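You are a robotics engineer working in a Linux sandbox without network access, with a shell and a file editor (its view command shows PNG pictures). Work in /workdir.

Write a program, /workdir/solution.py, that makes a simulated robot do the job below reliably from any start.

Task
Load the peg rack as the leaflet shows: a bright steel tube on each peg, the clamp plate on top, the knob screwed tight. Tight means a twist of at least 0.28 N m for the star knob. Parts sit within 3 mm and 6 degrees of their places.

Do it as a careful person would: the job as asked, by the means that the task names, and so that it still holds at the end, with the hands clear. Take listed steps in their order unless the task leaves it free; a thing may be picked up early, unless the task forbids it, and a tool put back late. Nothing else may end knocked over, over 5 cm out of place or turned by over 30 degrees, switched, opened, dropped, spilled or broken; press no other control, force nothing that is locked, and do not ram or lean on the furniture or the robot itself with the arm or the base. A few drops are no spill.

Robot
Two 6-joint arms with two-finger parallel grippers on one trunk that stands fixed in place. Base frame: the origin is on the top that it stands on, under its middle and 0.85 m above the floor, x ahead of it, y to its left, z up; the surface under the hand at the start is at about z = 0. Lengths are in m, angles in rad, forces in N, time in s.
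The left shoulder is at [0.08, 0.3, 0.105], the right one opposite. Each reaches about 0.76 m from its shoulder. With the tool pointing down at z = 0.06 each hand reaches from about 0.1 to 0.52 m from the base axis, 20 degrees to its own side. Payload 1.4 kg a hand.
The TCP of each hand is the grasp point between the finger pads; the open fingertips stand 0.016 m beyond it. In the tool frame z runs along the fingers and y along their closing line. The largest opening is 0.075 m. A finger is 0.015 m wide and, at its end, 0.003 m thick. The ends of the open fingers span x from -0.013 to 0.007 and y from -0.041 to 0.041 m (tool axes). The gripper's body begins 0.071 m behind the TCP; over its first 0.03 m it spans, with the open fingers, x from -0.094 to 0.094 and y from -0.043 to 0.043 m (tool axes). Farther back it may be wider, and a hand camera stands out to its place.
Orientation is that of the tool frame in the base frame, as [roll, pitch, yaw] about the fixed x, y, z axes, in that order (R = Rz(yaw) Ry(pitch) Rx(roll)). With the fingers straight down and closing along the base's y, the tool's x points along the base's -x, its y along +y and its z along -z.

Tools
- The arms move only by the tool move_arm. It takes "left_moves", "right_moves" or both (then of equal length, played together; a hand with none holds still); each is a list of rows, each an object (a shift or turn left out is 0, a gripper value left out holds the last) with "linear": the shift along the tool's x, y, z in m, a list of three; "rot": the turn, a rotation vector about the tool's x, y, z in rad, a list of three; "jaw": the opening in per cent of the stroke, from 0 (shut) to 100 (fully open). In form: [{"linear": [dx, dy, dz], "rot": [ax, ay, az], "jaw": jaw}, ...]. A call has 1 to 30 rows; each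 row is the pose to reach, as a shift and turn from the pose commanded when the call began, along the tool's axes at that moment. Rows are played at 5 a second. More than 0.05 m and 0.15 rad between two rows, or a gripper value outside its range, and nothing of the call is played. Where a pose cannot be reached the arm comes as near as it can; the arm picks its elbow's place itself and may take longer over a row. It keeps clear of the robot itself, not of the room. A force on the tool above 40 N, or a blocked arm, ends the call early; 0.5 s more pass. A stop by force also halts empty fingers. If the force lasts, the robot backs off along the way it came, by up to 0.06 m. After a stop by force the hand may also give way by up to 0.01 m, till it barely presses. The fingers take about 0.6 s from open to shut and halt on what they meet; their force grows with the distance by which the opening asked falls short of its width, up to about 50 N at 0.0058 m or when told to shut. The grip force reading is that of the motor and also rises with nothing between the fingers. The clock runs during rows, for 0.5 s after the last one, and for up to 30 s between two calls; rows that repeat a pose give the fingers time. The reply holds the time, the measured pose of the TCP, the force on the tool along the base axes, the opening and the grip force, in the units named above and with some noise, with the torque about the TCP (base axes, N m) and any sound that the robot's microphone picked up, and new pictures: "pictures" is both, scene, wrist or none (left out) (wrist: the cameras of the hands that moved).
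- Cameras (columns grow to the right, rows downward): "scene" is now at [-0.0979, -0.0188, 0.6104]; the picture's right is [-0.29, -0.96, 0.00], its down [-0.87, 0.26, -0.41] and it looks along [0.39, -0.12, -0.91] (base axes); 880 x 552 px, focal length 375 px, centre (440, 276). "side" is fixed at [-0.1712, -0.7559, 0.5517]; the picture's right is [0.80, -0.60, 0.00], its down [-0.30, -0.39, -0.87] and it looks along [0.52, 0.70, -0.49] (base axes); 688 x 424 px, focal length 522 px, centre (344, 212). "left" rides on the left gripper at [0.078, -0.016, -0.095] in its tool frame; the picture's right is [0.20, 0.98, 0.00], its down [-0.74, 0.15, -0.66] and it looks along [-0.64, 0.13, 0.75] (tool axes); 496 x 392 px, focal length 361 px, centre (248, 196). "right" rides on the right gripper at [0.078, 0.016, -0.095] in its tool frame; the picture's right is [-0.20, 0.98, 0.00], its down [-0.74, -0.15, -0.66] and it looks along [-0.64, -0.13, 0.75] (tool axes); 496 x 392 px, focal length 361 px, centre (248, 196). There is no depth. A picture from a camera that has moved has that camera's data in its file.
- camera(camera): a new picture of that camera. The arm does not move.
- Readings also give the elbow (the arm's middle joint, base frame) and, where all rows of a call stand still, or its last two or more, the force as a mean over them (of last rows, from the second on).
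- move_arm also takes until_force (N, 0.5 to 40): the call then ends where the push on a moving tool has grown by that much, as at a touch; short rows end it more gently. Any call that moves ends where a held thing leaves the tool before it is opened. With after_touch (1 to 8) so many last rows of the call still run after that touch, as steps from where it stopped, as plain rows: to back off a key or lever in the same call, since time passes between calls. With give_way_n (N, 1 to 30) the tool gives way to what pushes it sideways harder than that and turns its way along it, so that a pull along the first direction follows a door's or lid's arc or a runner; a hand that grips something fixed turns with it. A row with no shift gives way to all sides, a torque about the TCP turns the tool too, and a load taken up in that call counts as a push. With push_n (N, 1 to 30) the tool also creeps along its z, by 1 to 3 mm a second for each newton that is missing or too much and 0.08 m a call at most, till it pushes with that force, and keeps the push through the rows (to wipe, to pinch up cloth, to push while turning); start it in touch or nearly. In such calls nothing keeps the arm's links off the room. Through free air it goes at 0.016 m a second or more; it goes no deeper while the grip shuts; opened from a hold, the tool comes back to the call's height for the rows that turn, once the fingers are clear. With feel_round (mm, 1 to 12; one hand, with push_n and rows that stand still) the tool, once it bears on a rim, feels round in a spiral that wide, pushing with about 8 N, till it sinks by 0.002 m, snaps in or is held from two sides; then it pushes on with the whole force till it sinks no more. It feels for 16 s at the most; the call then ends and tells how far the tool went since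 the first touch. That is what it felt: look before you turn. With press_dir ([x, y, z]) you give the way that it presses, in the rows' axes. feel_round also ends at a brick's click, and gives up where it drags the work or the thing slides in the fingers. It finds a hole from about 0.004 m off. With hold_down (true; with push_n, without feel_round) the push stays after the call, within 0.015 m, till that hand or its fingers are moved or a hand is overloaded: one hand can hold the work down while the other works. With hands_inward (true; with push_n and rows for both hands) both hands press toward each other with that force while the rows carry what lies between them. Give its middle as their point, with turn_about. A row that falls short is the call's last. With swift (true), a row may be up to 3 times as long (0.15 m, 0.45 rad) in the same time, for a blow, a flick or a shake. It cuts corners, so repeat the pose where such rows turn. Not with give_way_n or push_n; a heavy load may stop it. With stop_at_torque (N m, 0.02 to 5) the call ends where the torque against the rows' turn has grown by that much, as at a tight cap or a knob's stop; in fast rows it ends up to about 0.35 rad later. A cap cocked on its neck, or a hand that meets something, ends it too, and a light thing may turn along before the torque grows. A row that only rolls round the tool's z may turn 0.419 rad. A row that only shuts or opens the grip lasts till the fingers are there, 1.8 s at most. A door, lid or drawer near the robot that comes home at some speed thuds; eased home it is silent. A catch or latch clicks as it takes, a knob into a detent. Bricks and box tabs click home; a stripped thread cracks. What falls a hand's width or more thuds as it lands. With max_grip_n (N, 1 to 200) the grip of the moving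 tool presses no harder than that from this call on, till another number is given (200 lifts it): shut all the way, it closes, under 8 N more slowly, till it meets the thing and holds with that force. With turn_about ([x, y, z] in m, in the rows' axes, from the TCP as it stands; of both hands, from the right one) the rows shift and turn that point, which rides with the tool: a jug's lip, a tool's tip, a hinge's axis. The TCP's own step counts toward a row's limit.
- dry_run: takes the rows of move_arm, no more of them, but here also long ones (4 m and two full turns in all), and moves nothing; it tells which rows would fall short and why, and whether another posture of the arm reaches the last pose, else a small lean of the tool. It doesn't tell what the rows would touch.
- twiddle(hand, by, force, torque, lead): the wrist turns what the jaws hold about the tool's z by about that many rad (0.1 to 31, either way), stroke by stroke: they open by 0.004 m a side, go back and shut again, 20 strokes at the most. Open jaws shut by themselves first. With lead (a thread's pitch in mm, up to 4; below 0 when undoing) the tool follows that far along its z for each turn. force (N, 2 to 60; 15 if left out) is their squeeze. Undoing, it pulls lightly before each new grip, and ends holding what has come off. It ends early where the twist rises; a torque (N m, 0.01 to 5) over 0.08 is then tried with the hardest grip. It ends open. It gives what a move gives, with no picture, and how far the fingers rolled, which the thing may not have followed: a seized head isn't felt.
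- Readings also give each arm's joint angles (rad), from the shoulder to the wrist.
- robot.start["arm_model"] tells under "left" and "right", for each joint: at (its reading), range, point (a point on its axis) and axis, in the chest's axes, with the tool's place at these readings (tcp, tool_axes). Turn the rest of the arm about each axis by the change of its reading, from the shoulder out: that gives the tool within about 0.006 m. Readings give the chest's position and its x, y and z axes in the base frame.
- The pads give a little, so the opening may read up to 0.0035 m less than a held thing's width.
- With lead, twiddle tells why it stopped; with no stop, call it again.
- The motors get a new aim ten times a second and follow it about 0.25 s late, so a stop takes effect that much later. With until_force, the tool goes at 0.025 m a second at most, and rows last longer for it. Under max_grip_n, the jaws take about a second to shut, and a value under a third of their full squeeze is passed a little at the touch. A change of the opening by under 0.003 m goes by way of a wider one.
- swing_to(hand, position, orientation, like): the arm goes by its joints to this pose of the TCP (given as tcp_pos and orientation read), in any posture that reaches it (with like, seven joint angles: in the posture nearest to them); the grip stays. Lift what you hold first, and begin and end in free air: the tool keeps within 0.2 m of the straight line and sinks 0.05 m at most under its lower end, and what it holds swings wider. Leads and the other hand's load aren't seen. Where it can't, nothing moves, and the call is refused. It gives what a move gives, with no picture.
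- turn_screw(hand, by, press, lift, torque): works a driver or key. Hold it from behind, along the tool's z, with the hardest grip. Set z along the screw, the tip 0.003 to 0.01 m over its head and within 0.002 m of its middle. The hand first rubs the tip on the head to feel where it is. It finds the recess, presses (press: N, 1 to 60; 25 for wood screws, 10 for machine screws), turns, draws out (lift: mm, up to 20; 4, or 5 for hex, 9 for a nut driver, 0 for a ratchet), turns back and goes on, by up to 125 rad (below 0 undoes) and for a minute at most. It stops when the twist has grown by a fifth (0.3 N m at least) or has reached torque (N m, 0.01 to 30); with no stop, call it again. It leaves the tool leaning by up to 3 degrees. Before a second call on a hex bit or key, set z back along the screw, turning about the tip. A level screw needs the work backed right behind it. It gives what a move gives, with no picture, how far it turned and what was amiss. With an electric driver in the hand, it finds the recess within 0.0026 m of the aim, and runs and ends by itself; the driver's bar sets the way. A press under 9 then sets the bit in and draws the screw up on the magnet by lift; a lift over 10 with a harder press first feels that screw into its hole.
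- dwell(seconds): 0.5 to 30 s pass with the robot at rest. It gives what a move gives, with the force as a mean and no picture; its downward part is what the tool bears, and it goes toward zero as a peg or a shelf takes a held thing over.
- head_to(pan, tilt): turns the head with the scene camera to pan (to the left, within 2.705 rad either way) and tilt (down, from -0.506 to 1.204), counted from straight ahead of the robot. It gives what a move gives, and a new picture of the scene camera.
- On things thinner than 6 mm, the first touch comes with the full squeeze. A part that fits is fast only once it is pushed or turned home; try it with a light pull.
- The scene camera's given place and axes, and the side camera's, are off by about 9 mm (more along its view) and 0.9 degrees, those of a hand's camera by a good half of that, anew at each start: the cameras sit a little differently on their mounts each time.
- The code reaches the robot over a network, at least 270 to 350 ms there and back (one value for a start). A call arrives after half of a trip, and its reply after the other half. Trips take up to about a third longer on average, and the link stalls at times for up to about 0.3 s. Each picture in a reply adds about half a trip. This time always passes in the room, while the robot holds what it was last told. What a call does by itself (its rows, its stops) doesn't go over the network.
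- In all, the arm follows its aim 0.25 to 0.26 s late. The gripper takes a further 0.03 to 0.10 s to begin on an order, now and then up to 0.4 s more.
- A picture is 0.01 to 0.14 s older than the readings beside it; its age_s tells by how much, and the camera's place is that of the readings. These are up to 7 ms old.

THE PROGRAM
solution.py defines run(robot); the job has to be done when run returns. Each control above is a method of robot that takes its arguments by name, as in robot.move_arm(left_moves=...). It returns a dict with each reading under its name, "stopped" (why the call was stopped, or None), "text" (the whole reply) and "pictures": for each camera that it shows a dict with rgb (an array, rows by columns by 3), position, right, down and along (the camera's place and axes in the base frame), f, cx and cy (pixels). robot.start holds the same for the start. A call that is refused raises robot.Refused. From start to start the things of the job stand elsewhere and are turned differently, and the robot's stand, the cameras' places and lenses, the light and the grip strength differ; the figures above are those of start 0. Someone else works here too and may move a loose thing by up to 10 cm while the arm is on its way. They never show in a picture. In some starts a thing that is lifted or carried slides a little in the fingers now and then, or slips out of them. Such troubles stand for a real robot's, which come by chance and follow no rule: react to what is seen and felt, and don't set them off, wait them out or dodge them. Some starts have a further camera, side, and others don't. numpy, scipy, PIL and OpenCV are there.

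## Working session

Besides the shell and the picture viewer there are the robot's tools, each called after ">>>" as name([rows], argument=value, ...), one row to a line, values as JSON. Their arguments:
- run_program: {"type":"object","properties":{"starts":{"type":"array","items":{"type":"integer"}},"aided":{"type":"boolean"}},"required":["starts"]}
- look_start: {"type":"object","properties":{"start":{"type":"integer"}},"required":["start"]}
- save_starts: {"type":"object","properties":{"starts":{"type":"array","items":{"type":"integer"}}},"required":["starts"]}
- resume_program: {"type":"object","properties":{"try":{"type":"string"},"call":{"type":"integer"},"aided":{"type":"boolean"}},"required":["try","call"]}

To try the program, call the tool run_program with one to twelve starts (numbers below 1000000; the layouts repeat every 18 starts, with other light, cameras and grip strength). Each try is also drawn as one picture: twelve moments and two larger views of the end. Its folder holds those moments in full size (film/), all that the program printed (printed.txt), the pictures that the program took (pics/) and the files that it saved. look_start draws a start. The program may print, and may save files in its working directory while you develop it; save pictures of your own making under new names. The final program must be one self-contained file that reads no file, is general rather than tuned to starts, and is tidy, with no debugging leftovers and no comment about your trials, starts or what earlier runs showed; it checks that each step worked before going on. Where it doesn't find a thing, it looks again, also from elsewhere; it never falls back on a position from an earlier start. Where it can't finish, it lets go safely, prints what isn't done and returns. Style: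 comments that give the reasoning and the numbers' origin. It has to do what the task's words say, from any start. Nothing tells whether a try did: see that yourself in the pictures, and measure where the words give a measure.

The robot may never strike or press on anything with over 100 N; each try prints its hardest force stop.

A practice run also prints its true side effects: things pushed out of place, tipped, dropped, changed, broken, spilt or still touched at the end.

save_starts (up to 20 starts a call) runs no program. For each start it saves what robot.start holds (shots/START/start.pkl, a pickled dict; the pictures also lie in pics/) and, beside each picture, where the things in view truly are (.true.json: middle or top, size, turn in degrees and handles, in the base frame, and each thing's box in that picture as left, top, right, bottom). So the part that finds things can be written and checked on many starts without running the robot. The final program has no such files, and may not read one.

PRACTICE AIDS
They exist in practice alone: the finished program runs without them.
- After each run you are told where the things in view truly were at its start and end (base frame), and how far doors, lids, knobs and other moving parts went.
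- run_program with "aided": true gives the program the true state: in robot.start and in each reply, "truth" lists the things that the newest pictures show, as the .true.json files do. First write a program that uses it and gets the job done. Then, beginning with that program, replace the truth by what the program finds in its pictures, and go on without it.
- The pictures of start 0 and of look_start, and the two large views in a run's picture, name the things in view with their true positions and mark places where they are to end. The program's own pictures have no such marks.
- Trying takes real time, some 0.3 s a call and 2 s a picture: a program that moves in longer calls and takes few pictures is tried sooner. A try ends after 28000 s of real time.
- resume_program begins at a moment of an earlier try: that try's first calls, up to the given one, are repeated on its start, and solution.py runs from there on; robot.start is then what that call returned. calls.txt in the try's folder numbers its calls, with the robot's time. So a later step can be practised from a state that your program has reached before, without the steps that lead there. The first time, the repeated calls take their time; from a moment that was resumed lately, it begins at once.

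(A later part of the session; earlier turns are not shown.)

View /workdir/runs/024_start20/film.png

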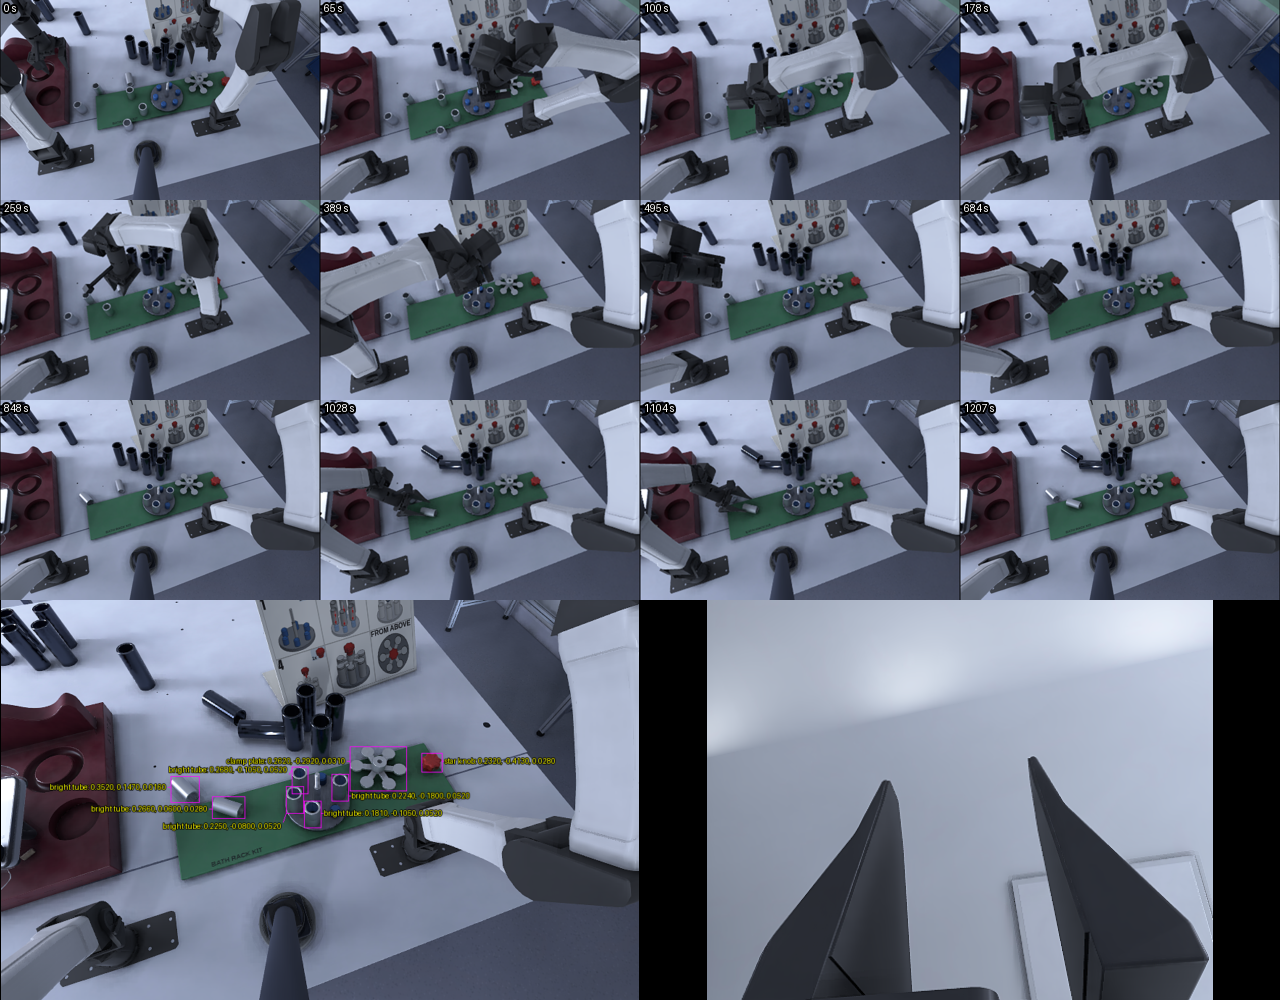

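```bash
cd /workdir; wc -l src/*.py; cat src/a_geom.py src/b_shapes.py
```

```text
   75 src/a_geom.py
  232 src/b_shapes.py
  199 src/c_view.py
  251 src/d_bench.py
  314 src/e_arm.py
  277 src/f_plan.py
  492 src/g_job.py
 1840 total
"""Load the peg rack: a bright tube on each peg, the clamp plate on top, the star knob tight.

The head camera finds the things. The hand cameras then measure each part just before it is
gripped, and measure part and rack in one picture just before they are joined. Every view of the
rack also calibrates the arm, whose readings are some millimetres and degrees off. Each round
begins with a new look at the bench, so a part that was moved, missed or dropped is simply taken
again from where it then lies.

Lengths are in metres and angles in radians. A pose is a 4 x 4 matrix in the base frame.
"""
from itertools import product

import cv2
import numpy as np
from numpy.linalg import inv, norm
from scipy.ndimage import distance_transform_edt, gaussian_filter1d, map_coordinates
from scipy.spatial.transform import Rotation

MM = 0.001
X, Y, Z = range(3)


class Setback(Exception):
    """A step did not work; the round is given up and the bench is looked at anew."""


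# ---------------------------------------------------------------------------------- geometry

def shift(x=0.0, y=0.0, z=0.0):
    """A translation, or a stack of them."""
    T = np.tile(np.eye(4), np.broadcast(x, y, z).shape + (1, 1))
    T[..., X, 3], T[..., Y, 3], T[..., Z, 3] = x, y, z
    return T


def turn(axis, angle):
    """A rotation about a coordinate axis, or a stack of them."""
    T = np.tile(np.eye(4), np.shape(angle) + (1, 1))
    i, j = (axis + 1) % 3, (axis + 2) % 3
    T[..., i, i] = T[..., j, j] = np.cos(angle)
    T[..., j, i], T[..., i, j] = np.sin(angle), -np.sin(angle)
    return T


def pose(position, rotation):
    T = shift(*position)
    T[:3, :3] = rotation
    return T


def nudge(x):
    """The pose given by a shift and a rotation vector."""
    return pose(x[:3], Rotation.from_rotvec(x[3:6]).as_matrix())


def change(A, B):
    """Shift and rotation vector that lead from pose A to pose B, in the axes of A."""
    D = inv(A) @ B
    return np.r_[D[:3, 3], Rotation.from_matrix(D[:3, :3]).as_rotvec()]


def apply(T, points):
    return points @ np.swapaxes(T[..., :3, :3], -1, -2) + T[..., None, :3, 3]


def around(count):
    """Unit vectors evenly spread round a circle."""
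    angles = np.arange(count) * 2 * np.pi / count
    return np.c_[np.cos(angles), np.sin(angles)]


DOWN = turn(Y, np.pi)
PLUMB = np.array([0, 0, -1.0])


# ------------------------------------------------------------------------ shapes of the things

# What sets the inner side of an edge off from the outer one, as weights of red, green and blue.
ANY, BRIGHT, DARK, BLUE, RED, GREEN, ON_GREEN = range(7)
CUES = np.array([(0, 0, 0), (.5, .5, .5), (-.5, -.5, -.5), (-1, 0, 1), (1, -.5, -.5),
                 (-1, 2, -1), (1, -2, 1)], np.float32)
NEAR, FAR = 1, -1   # an edge that counts only where it faces the camera, or faces away from it


class Shape:
    """The edges that a thing shows in a picture. It is built in mm, with its axis along z."""

    def __init__(self, middle=0.0, outline_only=False):
        self.middle, self.outline_only = middle, outline_only
        self.solids = np.zeros((0, 5))   # cylinders that hide edges: x, y, radius, from z, to z
        self.walls = np.zeros((0, 6))    # points on cylinder flanks: x, y, z, radius, side, cue
        self.marks = np.zeros((0, 11))   # fixed edge points: place, tangent, outward, facing, cue

    def solid(self, radius, low, high, at=(0, 0)):
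        row = np.array([*at, radius, low - self.middle, high - self.middle]) * MM
        self.solids = np.vstack([self.solids, row])

    def wall(self, radius, low, high, cue, count, at=(0, 0)):
        for z in np.linspace(low, high, 2 * count + 1)[1::2] - self.middle:
            rows = [[*np.array([*at, z, radius]) * MM, side, cue] for side in (-1, 1)]
            self.walls = np.vstack([self.walls, rows])

    def mark(self, place, z, outward, cue, facing=0):
        row = [*np.array([*place, z - self.middle]) * MM, -outward[1], outward[0], 0,
               *outward, 0, facing, cue]
        self.marks = np.vstack([self.marks, row])

    def ring(self, radius, z, cue, count, at=(0, 0), facing=0):
        for outward in around(count):
            self.mark(at + radius * outward, z, outward, cue, facing)

    def edges(self, eye):
        """Edge points, tangents, outward directions and cues as seen from the point eye."""
        marks, walls = self.marks, self.walls
        away = eye[:2] - walls[:, :2]
        ratio = walls[:, 3] / (norm(away, axis=1) + 1e-9)
        angle = np.arctan2(away[:, 1], away[:, 0]) + walls[:, 4] * np.arccos(np.minimum(ratio, 1))
        flank = np.c_[np.cos(angle), np.sin(angle), 0 * angle]
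        points = np.r_[marks[:, :3], walls[:, :3] + walls[:, 3:4] * flank]
        tangents = np.r_[marks[:, 3:6], np.tile([0, 0, 1.0], (len(walls), 1))]
        outward = np.r_[marks[:, 6:9], flank]
        facing = np.sum((eye - marks[:, :3]) * marks[:, 6:9], 1)
        shown = np.r_[marks[:, 9] * facing >= 0, ratio < 0.77]
        return points, tangents, outward, np.r_[marks[:, 10], walls[:, 5]].astype(int), shown

    def hides(self, eye, points, slack=0.3 * MM):
        """Whether the line of sight from eye to each point runs through one of the solids."""
        solids, ray = self.solids, (points - eye)[:, None]
        start = eye[:2] - solids[:, :2]
        a = ray[..., X] ** 2 + ray[..., Y] ** 2 + 1e-12
        b = ray[..., X] * start[:, X] + ray[..., Y] * start[:, Y]
        square = b * b - a * ((start ** 2).sum(1) - (solids[:, 2] - slack) ** 2)
        root, rise = np.sqrt(np.maximum(square, 0)), ray[..., Z] + 1e-12
        low, high = (solids[:, 3] + slack - eye[Z]) / rise, (solids[:, 4] - slack - eye[Z]) / rise
        enter = np.maximum(np.maximum((-b - root) / a, np.minimum(low, high)), 0)
        leave = np.minimum(np.minimum((-b + root) / a, np.maximum(low, high)), 1)
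        return ((square > 0) & (enter < leave)).any(1)


# The sizes below are those of the kit, measured by fitting these shapes to close pictures.
BOARD_HALF, BOARD_TOP = np.array([0.31, 0.08]), 0.012
PEGS = 50 * around(6)                                   # mm; the plate's pads lie on the same circle
DISC_TOP, PEG_TOP, STUD_TOP = 0.010, 0.034, 0.114       # above the rack's foot


def board_shape():
    shape = Shape()
    for k, outward in enumerate(around(4)):
        along = np.array([-outward[1], outward[0]])
        for t in np.linspace(-0.9, 0.9, 50 if k % 2 else 16):
            place = (outward + t * along) * BOARD_HALF / MM
            shape.mark(place, 0, outward, GREEN, FAR)
            shape.mark(place, -5, outward, GREEN, NEAR)   # the side face fades to black
    return shape


def rack_shape():
    shape = Shape()
    shape.solid(71.5, 0, 9.5)
    shape.ring(72, 8.6, ON_GREEN, 90, facing=FAR)
    shape.ring(71.8, 1.3, ON_GREEN, 90, facing=NEAR)
    for peg in PEGS:
        shape.solid(11.25, 10, 31.2, peg)
        shape.solid(8.2, 30, 34, peg)
        shape.ring(11.25, 11, BLUE, 20, peg, NEAR)
        shape.wall(11.25, 12, 31, BLUE, 4, peg)
        shape.ring(11.25, 31.2, BLUE, 20, peg, FAR)
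        shape.ring(8.2, 34, ANY, 16, peg, NEAR)
    shape.solid(7, 9, 70)
    shape.wall(7, 12, 70, ANY, 12)
    shape.ring(7, 70, ANY, 12, facing=NEAR)
    shape.solid(5, 70, 112)
    shape.wall(5, 78, 111, ANY, 12)
    shape.ring(4, 114, ANY, 14, facing=NEAR)
    shape.ring(5, 113, ANY, 14, facing=FAR)
    return shape


def tube_shape():
    # The flanks of a standing tube mirror the ground and hardly show; its dark bore always does.
    shape = Shape(middle=30)
    shape.solid(15.9, 0.3, 59.7)
    shape.wall(15.9, 0, 60, ANY, 16)
    shape.ring(15.9, 0.3, ANY, 32)
    shape.ring(15.9, 59.7, ANY, 32)
    shape.ring(11.9, 59.6, DARK, 48)
    return shape


def lying_tube_shape():
    # It mirrors the ceiling, and is brighter than its ends and its shadow. Its -x side is up.
    shape = Shape(middle=30)
    shape.solid(15.7, 0.5, 59.5)
    shape.wall(15.7, 0, 60, BRIGHT, 24)
    for z in (0.5, 59.5):
        for outward in around(32)[10:23]:
            shape.mark(15.7 * outward, z, outward, BRIGHT)
            shape.marks[-1, 6:9] = 0, 0, np.sign(z - 30)
        shape.ring(11.8, z, DARK, 12)
    return shape


def plate_shape():
    shape = Shape(middle=19)
    shape.solid(16, 10, 38)
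    shape.wall(16, 17, 38, ANY, 4)
    shape.ring(16, 38, ANY, 36)
    shape.ring(5.4, 38, DARK, 20)
    for pad, along in zip(PEGS, around(6)):
        shape.solid(15.5, 10, 16, pad)
        shape.ring(15.5, 16, ANY, 28, pad)
        for reach in (21, 31):
            shape.solid(7, 10, 15.7, reach * along)
        for reach in np.linspace(18, 33, 5):
            for side in (-1, 1):
                outward = side * np.array([-along[1], along[0]])
                shape.mark(reach * along + 7.1 * outward, 15.7, outward, BRIGHT)
    return shape


def knob_shape():
    # Red on red shows no edge, so only the outline counts, and the dark mouth of the thread.
    shape = Shape(middle=16, outline_only=True)
    shape.solid(12.8, 0, 17)
    shape.wall(12.8, 1, 15, RED, 6)
    shape.ring(12.8, 0, RED, 30)
    shape.ring(4.8, 0, DARK, 12)
    shape.solid(17.3, 17.1, 29)
    shape.solid(14.8, 29, 31.6)
    for k, along in enumerate(around(7)):
        shape.solid(5.6, 17.1, 29, 16.2 * along)
        shape.wall(5.6, 17.6, 28.5, RED, 5, 16.2 * along)
        for angle in k * 2 * np.pi / 7 + np.linspace(-0.6, 0.6, 5):
            outward = np.array([np.cos(angle), np.sin(angle)])
            for z, size in (17.1, 1), (29, 1), (31.6, 0.85):   # its top is chamfered
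                shape.mark(size * (16.2 * along + 5.6 * outward), z, outward, RED)
    return shape


def resting(height, lean=0.0, headings=(0,), spins=(0,)):
    """Poses in which a part can rest: its middle so high over the ground, its axis so leaning."""
    return [shift(z=height) @ turn(Z, heading) @ turn(Y, lean) @ turn(Z, spin)
            for heading in headings for spin in spins]


class Kind:
    """One kind of thing: how it looks, the room that it takes, how it rests and is gripped.

    shapes: its edges when it stands and, if they differ, when it lies. bulk: cylinders round it,
    in mm from its foot. grip: the point of its axis, over its middle, that goes between the
    fingers, beyond the TCP by beyond; it is lower by slant in a grip from the side. tilts: the
    angles, in degrees, that the fingers may make with its axis. pivot: by how much it may have
    tipped in the fingers. seated: how near its place it has to come when lowered.
    """

    def __init__(self, name, shapes, bulk, height=0.0, width=0.0, rests=(),
                 grip=0.0, beyond=0.0, slant=0.0, tilts=(), spins=(0,), seated=0.005):
        self.name, self.shapes, self.height, self.width, self.rests = name, shapes, height, width, rests
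        self.grip, self.beyond, self.slant, self.tilts = grip, beyond, slant, np.radians(tilts)
        self.spins, self.seated = spins, seated
        self.bulk = np.array(bulk) * MM - [0, 0, 0, height / 2, height / 2]


COMPASS = np.arange(24) * np.pi / 12
# A part is stood up by a grip at about 50 degrees, and shifted as it lies by one at about 90.
ANY_TILT = (-130, -110, -90, -70, -50, -35, -18, 0, 18, 35, 50, 70, 90, 110, 130)
# Over the stud the wrist is near its stop, and has most room to turn with the fingers tilted so.
KNOB_TILT = -5
BOARD = board_shape()
RACK = Kind("peg rack", [rack_shape()],
            [(0, 0, 72, 0, 10), (0, 0, 6, 0, 114)] + [(*peg, 11.3, 0, 34) for peg in PEGS])
TUBE = Kind("tube", [tube_shape(), lying_tube_shape()], [(0, 0, 15.5, 0, 60)], 0.060, 0.031,
            resting(0.030) + resting(0.0155, np.pi / 2, COMPASS[:12]),
            grip=0.018, beyond=0.005, slant=0.018, tilts=ANY_TILT)
PLATE = Kind("clamp plate", [plate_shape()], [(0, 0, 16, 0, 38), (0, 0, 65.5, 0, 16)], 0.038, 0.032,
             resting(0.019, spins=np.arange(8) * np.pi / 24),
             grip=0.011, beyond=0.005, tilts=(-24, -12, 0, 12, 24))
# The knob stands on its stem, leans on stem and head, or lies on two of its seven lobes.
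KNOB = Kind("star knob", [knob_shape()], [(0, 0, 13, 0, 16), (0, 0, 21.8, 17, 32)], 0.032, 0.041,
            resting(0.016, spins=np.arange(4) * np.pi / 14)
            + resting(0.019, 1.12, COMPASS, [np.pi / 7]) + resting(0.021, np.pi / 2, COMPASS, [np.pi / 7]),
            grip=0.006, beyond=0.001, tilts=(KNOB_TILT,) + ANY_TILT, spins=np.arange(-7, 7) * np.pi / 49, seated=0.003)


class Thing:
    """A thing at the pose T. It is sure once a hand has seen it from close by, or put it there."""

    def __init__(self, kind, T, sure=False):
        self.kind, self.T, self.sure = kind, T, sure

    @property
    def place(self):
        return self.T[:3, 3]

    @property
    def standing(self):
        return self.T[Z, Z] > 0.9

    @property
    def shape(self):
        return self.kind.shapes[0 if self.standing else -1]

    def moved(self, x):
        """Its pose after a shift x[:3], a lean x[3:5] about its middle and a spin x[5] about its axis."""
        return shift(*self.place) @ nudge(np.r_[x[:5], 0]) @ shift(*-self.place) @ self.T @ turn(Z, x[5])
```

```bash
cd /workdir; cat src/c_view.py src/d_bench.py
```

```text
# ---------------------------------------------------------------------------------- pictures

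TABLE_LEVEL = 160.0   # pictures are scaled so that the bare table is a neutral grey of this level
MARGIN = 160          # pixels of blank round the edge fields, over twice the widest search


class Edges:
    """The points of some shapes' edges that a picture should show."""

    def __init__(self, rows):
        self.points, self.pixels, self.normals, self.cues, self.body = map(np.concatenate, zip(*rows))


class View:
    """A picture, with the pose of its camera."""

    def __init__(self, picture):
        image = picture["rgb"].astype(np.float32)
        sample = image[::4, ::4].reshape(-1, 3)
        low, high = sample.min(1), sample.max(1)
        greenish = sample[:, 1] > 1.03 * np.maximum(sample[:, 0], sample[:, 2])
        table = sample[(high < 245) & (low > 70) & (low > 0.62 * high) & ~greenish]
        self.image = image * np.float32(TABLE_LEVEL / np.median(table, 0) if len(table) > 50 else 1)
        self.focal = picture["f"]
        self.centre = np.array([picture["cx"], picture["cy"]]) - 0.5   # array indices are pixel middles
        U, _, V = np.linalg.svd(np.array([picture["right"], picture["down"], picture["along"]]).T)
        self.pose = pose(picture["position"], U @ V)
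        self.free = np.ones(image.shape[:2], bool)
        self.fields = {}

    def pixels(self, points):
        """Where points, given in the camera's frame, lie in the picture."""
        return points[..., :2] / np.maximum(points[..., 2:], 1e-3) * self.focal + self.centre

    def project(self, points):
        return self.pixels(apply(inv(self.pose), points))

    def rays(self, pixels):
        return (pixels - self.centre) / self.focal @ self.pose[:3, :2].T + self.pose[:3, Z]

    def nearest(self, pixel, place):
        """The point on a pixel's ray that is nearest to a place whose height is well known."""
        weights, ray, eye = np.array([1, 1, 25]), self.rays(pixel), self.pose[:3, 3]
        return eye + ray * (weights * ray @ (place - eye)) / (weights * ray @ ray)

    def ground(self, pixels, z):
        """Where the rays through pixels meet the level z."""
        rays = self.rays(pixels)
        return self.pose[:3, 3] + rays * (z - self.pose[Z, 3]) / np.minimum(rays[..., 2:], -1e-3)

    def lookup(self, array, pixels):
        rows, columns = self.free.shape
        return array[np.clip(pixels[..., 1] + 0.5, 0, rows - 1).astype(int),
                     np.clip(pixels[..., 0] + 0.5, 0, columns - 1).astype(int)]

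    def shows(self, pixels):
        inside = (pixels > 2) & (pixels < np.array(self.free.shape[::-1]) - 3)
        return inside[..., 0] & inside[..., 1] & self.lookup(self.free, pixels)

    def cover(self, hulls, grow):
        """A mask of the convex hulls of sets of pixels, grown by so many pixels."""
        mask = np.zeros(self.free.shape, np.uint8)
        for hull in hulls:
            cv2.fillConvexPoly(mask, cv2.convexHull(np.clip(hull, -5000, 5000).round().astype(np.int32)), 1)
        return cv2.dilate(mask, np.ones((2 * grow + 1,) * 2, np.uint8)) > 0

    def silhouette(self, thing, grow):
        circle = around(12)
        hulls = [np.concatenate([np.c_[(x, y) + radius * circle, [z] * 12] for z in (low, high)])
                 for x, y, radius, low, high in thing.kind.bulk]
        return self.cover([self.project(apply(thing.T, hull)) for hull in hulls], grow)

    def conceal(self, middles, radii):
        """Hides what lies behind some balls."""
        seen = apply(inv(self.pose), middles)
        ahead = seen[:, Z] > radii
        rims = np.array(np.meshgrid(*[[-1, 0, 1]] * 3)).reshape(3, -1).T
        rims = rims / np.maximum(norm(rims, axis=1, keepdims=True), 1)
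        self.hide(self.cover(self.pixels(seen[ahead, None] + radii[ahead, None, None] * rims), 1))

    def edges(self, shapes, poses, clip=True, cue=None):
        """The edges in sight of shapes at these poses in the camera's frame."""
        rows, back = [], [inv(T) for T in poses]
        for k, (shape, T) in enumerate(zip(shapes, poses)):
            eye = back[k][:3, 3]
            points, tangents, outward, cues, shown = shape.edges(eye)
            across = np.cross(points - eye, tangents)
            across *= np.sign(np.sum(across * outward, 1, keepdims=True))
            across /= norm(across, axis=1, keepdims=True) + 1e-12
            if shape.outline_only:
                shown &= (cues == DARK) | ~shape.hides(eye, 2 * (points + 0.4 * MM * across) - eye)
            seen = apply(T, points)
            pixels = self.pixels(seen)
            if clip:
                shown &= self.shows(pixels)
            if cue is not None:
                shown &= cues == cue
            for other, B in zip(shapes, back):
                shown[shown] = ~other.hides(B[:3, 3], apply(B, seen[shown]))
            normals = (across @ T[:3, :3].T)[:, :2]
            normals /= norm(normals, axis=1, keepdims=True) + 1e-12
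            rows.append([a[shown] for a in (points, pixels, normals, cues, np.full(len(cues), k))])
        return Edges(rows)

    def hide(self, mask):
        self.free = self.free & ~mask
        for field in self.fields.values():
            field[MARGIN:-MARGIN, MARGIN:-MARGIN][mask] = 0

    def field(self, cue, blur):
        """Each pixel's edge direction as a complex number, short where the edge is faint."""
        if (cue, blur) not in self.fields:
            smooth = cv2.GaussianBlur(self.image, (0, 0), 0.8 * blur)
            slope = np.gradient(smooth, axis=1) + 1j * np.gradient(smooth, axis=0)
            faint = 3.0 / blur   # grey levels a pixel, well over the cameras' grain
            if cue == ANY:       # squaring drops the sign
                value = (slope ** 2).mean(2) / ((abs(slope) ** 2).mean(2) + faint ** 2)
            else:
                slope = slope @ CUES[cue]
                value = -slope / np.hypot(abs(slope), 2 * faint)
            self.fields[cue, blur] = np.pad(value * self.free, MARGIN).astype(np.complex64)
        return self.fields[cue, blur]

    def slide(self, edges, reach, blur):
        """The shift within reach pixels at which the picture bears the edges out best, and how
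        well it does: 1 at best, about 0 by chance."""
        steps = np.arange(-int(reach / blur), int(reach / blur) + 1) * blur
        shifts = np.stack(np.meshgrid(steps, steps), -1).reshape(-1, 2)
        size = np.array(self.free.shape[::-1])
        stride = np.array([1, size[0] + 2 * MARGIN])
        index = (np.clip(edges.pixels, -MARGIN / 2, size + MARGIN / 2) + MARGIN + 0.5).astype(int) @ stride
        scores = np.zeros(len(shifts))
        for cue in np.unique(edges.cues):
            mine = edges.cues == cue
            wanted = (edges.normals[mine] @ [1, -1j]) ** (2 if cue == ANY else 1)
            seen = self.field(cue, blur).take((shifts @ stride)[:, None] + index[mine])
            scores += (seen @ wanted.astype(np.complex64)).real
        return shifts[scores.argmax()], scores.max() / max(len(index), 1)

    def score(self, thing, blur, cue=None):
        """How well the picture bears out a thing's edges, or those with one cue. Up to a third
        of them may be out of sight."""
        seen, whole = (self.edges([thing.shape], [inv(self.pose) @ thing.T], clip, cue) for clip in (True, False))
        return self.slide(seen, 0, blur)[1] * min(1.5 * len(seen.cues) / max(len(whole.cues), 1), 1)

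    def match(self, edges, reach):
        """How far along its normal each edge point's best edge lies, and a weight for that."""
        half = int(2.5 * reach + 3)
        steps, normals = np.arange(-half, half + 0.1, 0.5), edges.normals
        profile = 0
        for side in (-1, 0, 1):
            start = edges.pixels + side * normals[:, ::-1] * [1, -1]
            grid = (start[:, None] + normals[:, None] * steps[:, None]).astype(np.float32)
            profile = profile + cv2.remap(self.image, grid, None, cv2.INTER_LINEAR,
                                          borderMode=cv2.BORDER_REPLICATE) / 3
        slope = -2 * gaussian_filter1d(profile, 1.2, axis=1, order=1, mode="nearest")
        strength = np.where((edges.cues == ANY)[:, None], norm(slope, axis=2),
                            np.einsum("nsc,nc->ns", slope, CUES[edges.cues]))
        a, b, c = strength[:, :-2], strength[:, 1:-1], strength[:, 2:]
        weight = ((b > a) & (b >= c) & (b > 2.5)) * b / (abs(b) + 12)
        best = np.argmax(weight * np.exp(-0.5 * (steps[1:-1] / reach) ** 2), 1)
        a, b, c, weight = (array[np.arange(len(best)), best] for array in (a, b, c, weight))
        peak = np.clip((a - c) / np.minimum(a - 2 * b + c, -1e-6), -1, 1)
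        return steps[best + 1] + 0.25 * peak, weight

    def fit(self, shapes, poses, prior, start=None, reaches=(4, 3, 2, 1.5, 1, 1)):
        """Robust least squares for the x with which shapes at poses(x) lie on the picture's edges.

        prior is the covariance of x about zero. Returns x, its covariance, and for each shape
        how many edge points were borne out to a pixel and how many are in sight.
        """
        stiff = inv(prior)
        x = np.zeros(len(prior)) if start is None else np.array(start, float)
        for reach in reaches:
            edges = self.edges(shapes, poses(x))
            if len(edges.cues) < 8:
                return x, prior, np.zeros(len(shapes)), np.zeros(len(shapes))

            def along(x):
                T = np.array(poses(x))[edges.body]
                return np.sum(self.pixels(apply(T, edges.points[:, None])[:, 0]) * edges.normals, 1)

            offset, weight = self.match(edges, reach)
            J = (np.array([along(x + step) for step in 1e-5 * np.eye(len(x))]) - along(x)).T / 1e-5
            step = np.zeros(len(x))
            for scale in reach * np.array([1, 0.7, 0.5, 0.5]):
                JW = J.T * weight / (1 + ((offset - J @ step) / scale) ** 2) ** 2
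                step = np.linalg.solve(JW @ J + stiff, JW @ offset - stiff @ x)
            x = x + step
        good = (weight > 0.2) & (abs(offset - J @ step) < 1)
        borne, seen = (np.bincount(edges.body, weights, len(shapes)) for weights in (good, None))
        return x, inv(JW @ J + stiff), borne, seen


def spread(*sigmas):
    """The covariance of independent errors of these sizes."""
    return np.diag(np.hstack(sigmas) ** 2.0)


# --------------------------------------------------------------------------------- the bench

class Bench:
    """What is known of the things on the bench, and how they are found in pictures."""

    def __init__(self):
        self.board = self.rack = None
        self.loose, self.mounted = [], []
        self.blanks = []       # what a hand came for and did not find
        self.distance = None   # from each of the CELLS to the nearest clutter

    def level(self, place):
        """The height of the ground at places: that of the kit's board, or the table's."""
        local = (np.asarray(place)[..., :2] - self.board[:2, 3]) @ self.board[:2, :2]
        return np.where((abs(local) < BOARD_HALF).all(-1), BOARD_TOP, 0.0)

    def find_kit(self, view):
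        """Finds the board and the rack on it. Returns how the camera truly sits, or None."""
        red, green, blue = np.moveaxis(cv2.blur(view.image, (3, 3)), 2, 0)
        rows, columns = np.nonzero((green > 1.25 * red) & (green > 1.15 * blue) & (green > 35))
        board = view.ground(np.c_[columns, rows], BOARD_TOP)[:, :2]
        board = board[within_reach(board)]
        if len(board) < 3000:
            return None
        board = board[norm(board - np.median(board, 0), axis=1) < 0.45]
        axis = np.linalg.eigh(np.cov(board.T))[1][:, 1]
        heading = turn(Z, np.arctan2(axis[1], axis[0]))
        rows, columns = np.nonzero((blue > 1.6 * red) & (blue > 1.2 * green) & (blue > 70))
        pegs = view.ground(np.c_[columns, rows], BOARD_TOP + PEG_TOP - 0.008)[:, :2]
        pegs = pegs[(abs((pegs - board.mean(0)) @ heading[:2, :2]) < [0.2, 0.08]).all(1)]
        if len(pegs) < 100:
            return None
        kit = shift(*np.median(pegs, 0), BOARD_TOP) @ heading
        middle = view.project(kit[None, :3, 3])
        slid, _ = view.slide(view.edges([RACK.shapes[0]], [inv(view.pose) @ kit]), 30, 1)
        kit[:3, 3] = view.ground(middle + slid, BOARD_TOP)

        def flat(x):
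            return shift(*x[:2]) @ turn(Z, x[2])

        def poses(x):
            board = inv(view.pose @ nudge(x[:6])) @ kit @ flat(x[6:9])
            return [board, board @ flat(x[9:])]

        # The camera is off by 9 mm and 0.9 degrees; the rack sits square in the board's middle.
        prior = spread([0.007, 0.007, 0.012], [0.012] * 3, [0.03, 0.03, 0.1], [0.002, 0.002, 0.02])
        x, _, borne, seen = view.fit([BOARD, RACK.shapes[0]], poses, prior, reaches=(10, 7, 5, 3, 2, 1.5, 1, 1))
        if (borne <= 0.4 * seen).any():
            return None
        self.board = kit @ flat(x[6:9])
        self.rack = Thing(RACK, self.board @ flat(x[9:]))
        return nudge(x[:6])

    def follow_rack(self, view):
        """Notices if the rack, which stands loose, has been moved with all that is on it."""
        things, back, place = [self.rack] + self.mounted, inv(view.pose), self.rack.place.copy()
        shapes = [thing.shape for thing in things]

        def motion(x):
            return shift(*x[:2]) @ shift(*place) @ turn(Z, x[2]) @ shift(*-place)

        def poses(x):
            return [back @ motion(x) @ thing.T for thing in things]

        # 70 pixels are over 0.1 m, and the pegs repeat every sixth of a turn.
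        (slid, _), angle = max(((view.slide(view.edges(shapes, poses([0, 0, angle])), 70, 1), angle)
                                for angle in np.radians([0, -10, 10, -20, 20, 30])), key=lambda entry: entry[0][1])
        start = (view.ground(view.project(place[None])[0] + slid, place[Z]) - place)[:2]
        x, _, borne, seen = view.fit(shapes, poses, spread(0.1, 0.1, 0.5), [*start, angle])
        log('rack',(x*1000).round(1),round(borne.sum()/seen.sum(),2))  #D
        if borne.sum() > 0.45 * seen.sum() and (norm(x[:2]) > 0.008 or abs(x[2]) > 0.1):
            for thing in things:
                thing.T = motion(x) @ thing.T

    def refine(self, view, thing, reaches):
        """Fits a resting thing to the picture."""
        (x, y, z), back, start = thing.place, inv(view.pose), thing.T
        # It rests level, unless it is the plate or has fallen over, and reaches over the board's edge.
        on_edge = np.ptp(self.level(thing.place[:2] + (0.065 if thing.kind is PLATE else 0.02) * around(8))) > 0
        askew = on_edge and (thing.kind is PLATE or not thing.standing)
        lean = 0.1 if askew else 0.01
        prior = spread([0.01, 0.01, 0.004 if askew else 0.001], [lean, lean, 0.3], 0.5)

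        def moved(v):
            return shift(x, y, z) @ nudge(v) @ shift(-x, -y, -z) @ start @ turn(Z, v[6] * (thing.kind is not TUBE))

        thing.T = moved(view.fit([thing.shape], lambda v: [back @ moved(v)], prior, reaches=reaches)[0])

    def spot(self, view, kind, rests, seeds, reach, blur):
        """Tries resting poses round some places. Returns the things that might be there, the
        likeliest first."""
        back, found = inv(view.pose), []
        for seed in seeds:
            for level, rest in product(set(self.level(seed[:2] + 0.025 * around(4))), rests):
                thing = Thing(kind, shift(*seed[:2], level) @ rest)
                bore = kind is TUBE and thing.standing
                edges = view.edges([thing.shape], [back @ thing.T], False, DARK if bore else None)
                slid, score = view.slide(edges, reach, blur)
                if score > (0.55 if bore else 0.2):
                    thing.T[:3, 3] = view.nearest(view.project(thing.place[None])[0] + slid, thing.place)
                    if level in self.level(thing.place[:2] + 0.006 * around(4)):
                        found.append((score + UPRIGHT * thing.standing, thing))
        return [thing for _, thing in sorted(found, key=lambda entry: -entry[0])]

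    def pick_out(self, view, candidates, count, blur, rigour):
        """Takes the best borne out of the candidates, one by one. What a thing covers is then
        hidden, so that no edge is explained twice."""
        places, tried, kept = [], [], []
        for thing in candidates:
            twins = sum(norm(thing.place - place) < 0.025 for place in places)
            if twins < 5 and len(places) < 5 * (count + 3) and looks_right(view, thing, blur, 0.6 * rigour):
                places.append(thing.place.copy())
                self.refine(view, thing, blur * np.array([2, 1.5, 1, 0.7]))
                tried.append(thing)
        tried = [thing for thing in tried if looks_right(view, thing, blur, rigour)]
        while tried and len(kept) < count:
            for thing in tried:
                thing.score = view.score(thing, blur)
            best = max(tried, key=lambda thing: thing.score + UPRIGHT * thing.standing)
            if best.score < LIKELY:
                break
            kept.append(best)
            tried = [thing for thing in tried if not among(thing, kept)]
            if not best.standing:
                view.hide(view.silhouette(best, 1))
        for thing in kept:
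            view.hide(view.silhouette(thing, 1))
        return kept

    def search(self, view, kind, rests, count, rigour):
        """Looks for up to count things of a kind in these resting poses."""
        # Blur by the scale of the picture, so that a tube is about 20 blurred pixels wide.
        distance = norm(view.ground(view.centre, 0) - view.pose[:3, 3])
        blur = int(np.clip(round(view.focal * TUBE.width / distance / 20), 1, 3))
        reach = (20 if kind is PLATE else 10) * blur
        if kind is KNOB:
            _, _, sizes, seeds = cv2.connectedComponentsWithStats((is_red(view.image) & view.free).astype(np.uint8))
            seeds = seeds[1:][sizes[1:, cv2.CC_STAT_AREA] > 60 * blur ** 2]
        else:
            rows, columns = view.free.shape
            seeds = np.mgrid[reach:columns:2 * reach, reach:rows:2 * reach].reshape(2, -1).T.astype(float)
        if kind is not KNOB and len(rests) > 1:   # to save time, only where there are bright edges
            edgy = abs(view.field(ANY, blur)[MARGIN:-MARGIN, MARGIN:-MARGIN]) > 0.5
            bright = view.image.min(2) > 0.7 * TABLE_LEVEL
            busy = cv2.blur((edgy & bright).astype(np.float32), (2 * reach + 9 * blur,) * 2)
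            seeds = seeds[view.lookup(busy, seeds) > 0.03]
        seeds = view.ground(seeds, 0.025)
        away = abs(seeds - self.rack.place)
        seeds = seeds[within_reach(seeds) & (away[:, X] < LEAFLET - 0.02) & (away[:, Y] < 0.6)]
        candidates = [thing for thing in self.spot(view, kind, rests, seeds, reach, blur) if not among(thing, self.blanks)]
        return self.pick_out(view, candidates, count, blur, rigour)

    def look_over(self, view, rigour=1.0):
        """Returns the loose parts that a picture shows, the easiest to tell being sought first."""
        for thing in [self.rack] + self.mounted:
            view.hide(view.silhouette(thing, 1))
        found = []
        for kind, rests in (KNOB, KNOB.rests), (PLATE, PLATE.rests), (TUBE, TUBE.rests[:1]), (TUBE, TUBE.rests[1:]):
            count = self.missing(kind) - sum(thing.kind is kind for thing in found)
            count += EXTRA * (kind is TUBE)  #D
            found += self.search(view, kind, rests, count, rigour) if count else []
        return found

    def update(self, found):
        """Takes new findings in. What is sure stays as it is, until a hand fails to find it."""
        self.loose = [thing for thing in self.loose if thing.sure and self.missing(thing.kind)]
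        self.loose += [thing for thing in found if not among(thing, self.loose)]

    def missing(self, kind):
        """How many parts of a kind are not yet in their places."""
        return (len(PEGS) if kind is TUBE else 1) - sum(thing.kind is kind for thing in self.mounted)

    def map_clutter(self, view, robot):
        """Maps what else stands about, given the mask of the robot's own arms.

        Things stand on the table, so a spot is taken up to the height to which the plumb line
        over it keeps within their pixels. That includes what lies hidden behind them.
        """
        known = np.any([view.silhouette(thing, 2) for thing in [self.rack] + self.mounted + self.loose], 0) | robot
        odd = dark_things(view, known)
        pixels = view.project(CELLS.reshape(-1, 3)).reshape(CELLS.shape[:3] + (2,))
        inside = ((pixels > 0) & (pixels < view.free.shape[::-1])).all(-1)
        taken = np.logical_and.accumulate(view.lookup(odd | known, pixels) & inside, 2)
        taken &= view.lookup(odd, pixels[:, :, :1])
        # The leaflet, too pale to be mapped so, stands 0.3 m behind the rack; no part lies that far.
        taken |= (CELLS[..., X] > self.rack.place[X] + LEAFLET) & (CELLS[..., Z] < 0.27)
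        self.taken = taken  #D
        self.distance = CELL * np.where(taken, 0.5 - distance_transform_edt(taken), distance_transform_edt(~taken) - 0.5)


LIKELY = 0.25
UPRIGHT = 0.05
LEAFLET = 0.3
EXTRA = 0  #D


def among(thing, others):
    """Whether the thing is one of the others, seen again; two parts cannot be so near."""
    return any(other.kind is thing.kind and norm(other.place - thing.place) < 0.025 for other in others)


def is_red(image):
    """The knob's bright red; the fixture board beside the kit is a much darker one."""
    return (image[..., 0] > 1.9 * image[..., 1:].max(-1)) & (image[..., 0] > 0.5 * TABLE_LEVEL)


def dark_things(view, known):
    """A mask of all that is dark or coloured and no part of the kit, with what it encloses."""
    red, green, blue = np.moveaxis(cv2.blur(view.image, (3, 3)), 2, 0)
    board = (green > 1.15 * red) & (green > 1.1 * blue) & (green > 25)
    odd = (((green < 0.45 * TABLE_LEVEL) | (red > 1.4 * green)) & ~(board | known)).astype(np.uint8)
    odd = cv2.morphologyEx(cv2.morphologyEx(odd, cv2.MORPH_CLOSE, np.ones((3, 3))), cv2.MORPH_OPEN, np.ones((7, 7)))
    outlines = cv2.findContours(odd, cv2.RETR_EXTERNAL, cv2.CHAIN_APPROX_SIMPLE)[0]
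    return cv2.drawContours(odd, outlines, -1, 1, -1) > 0


def looks_right(view, thing, blur, rigour):
    """Whether the picture shows the thing's surface where it would be. At a rigour of 1, the
    limits lie midway between what tubes and what their lookalikes give."""
    def colours(points):
        pixels = view.project(points)
        return view.lookup(view.image, pixels)[view.shows(pixels)]

    if thing.kind is not TUBE:
        inside = view.image[view.silhouette(thing, 0) & view.free]
        if thing.kind is KNOB:
            return len(inside) > 30 and is_red(inside).mean() > 0.35
        return len(inside) > 30 and np.percentile(inside.min(1), 85) > 0.5 * TABLE_LEVEL
    if thing.standing:   # a bright rim tells it from the black cylinders
        rim = colours(apply(thing.T, np.c_[0.0138 * around(24), [TUBE.height / 2] * 24]))
        return len(rim) > 8 and np.median(rim.min(1)) > 0.5 * TABLE_LEVEL and view.score(thing, blur, DARK) > 0.8 * rigour
    # Unlike bare table between two shadows, a lying tube is shaded from side to side.
    across = np.cross(thing.T[:3, Z], thing.place - view.pose[:3, 3])
    axis = thing.place + np.linspace(-0.02, 0.02, 9)[:, None] * thing.T[:3, Z]
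    stripes = [colours(axis + side * across / norm(across)) for side in np.linspace(-0.013, 0.013, 11)]
    shades = [np.median(stripe.min(1)) for stripe in stripes if len(stripe) > 2]
    thing.sh = (min(shades), max(shades)) if shades else (0,1)  #D
    return (len(shades) > 6 and max(shades) > rigour * TABLE_LEVEL
            and 0.45 * rigour * TABLE_LEVEL < min(shades) < max(shades) / (1 + 0.4 * rigour))


def within_reach(places):
    """Whether places lie before the robot, where one of its hands might get to them."""
    x, y = places[..., X], abs(places[..., Y])
    return (x > 0.02) & (np.hypot(x - 0.06, y - 0.3) < 0.66)


CELL = 0.008
CELLS = np.moveaxis(np.mgrid[0:0.68:CELL, -0.96:0.96:CELL, 0:0.32:CELL], 0, -1)
```

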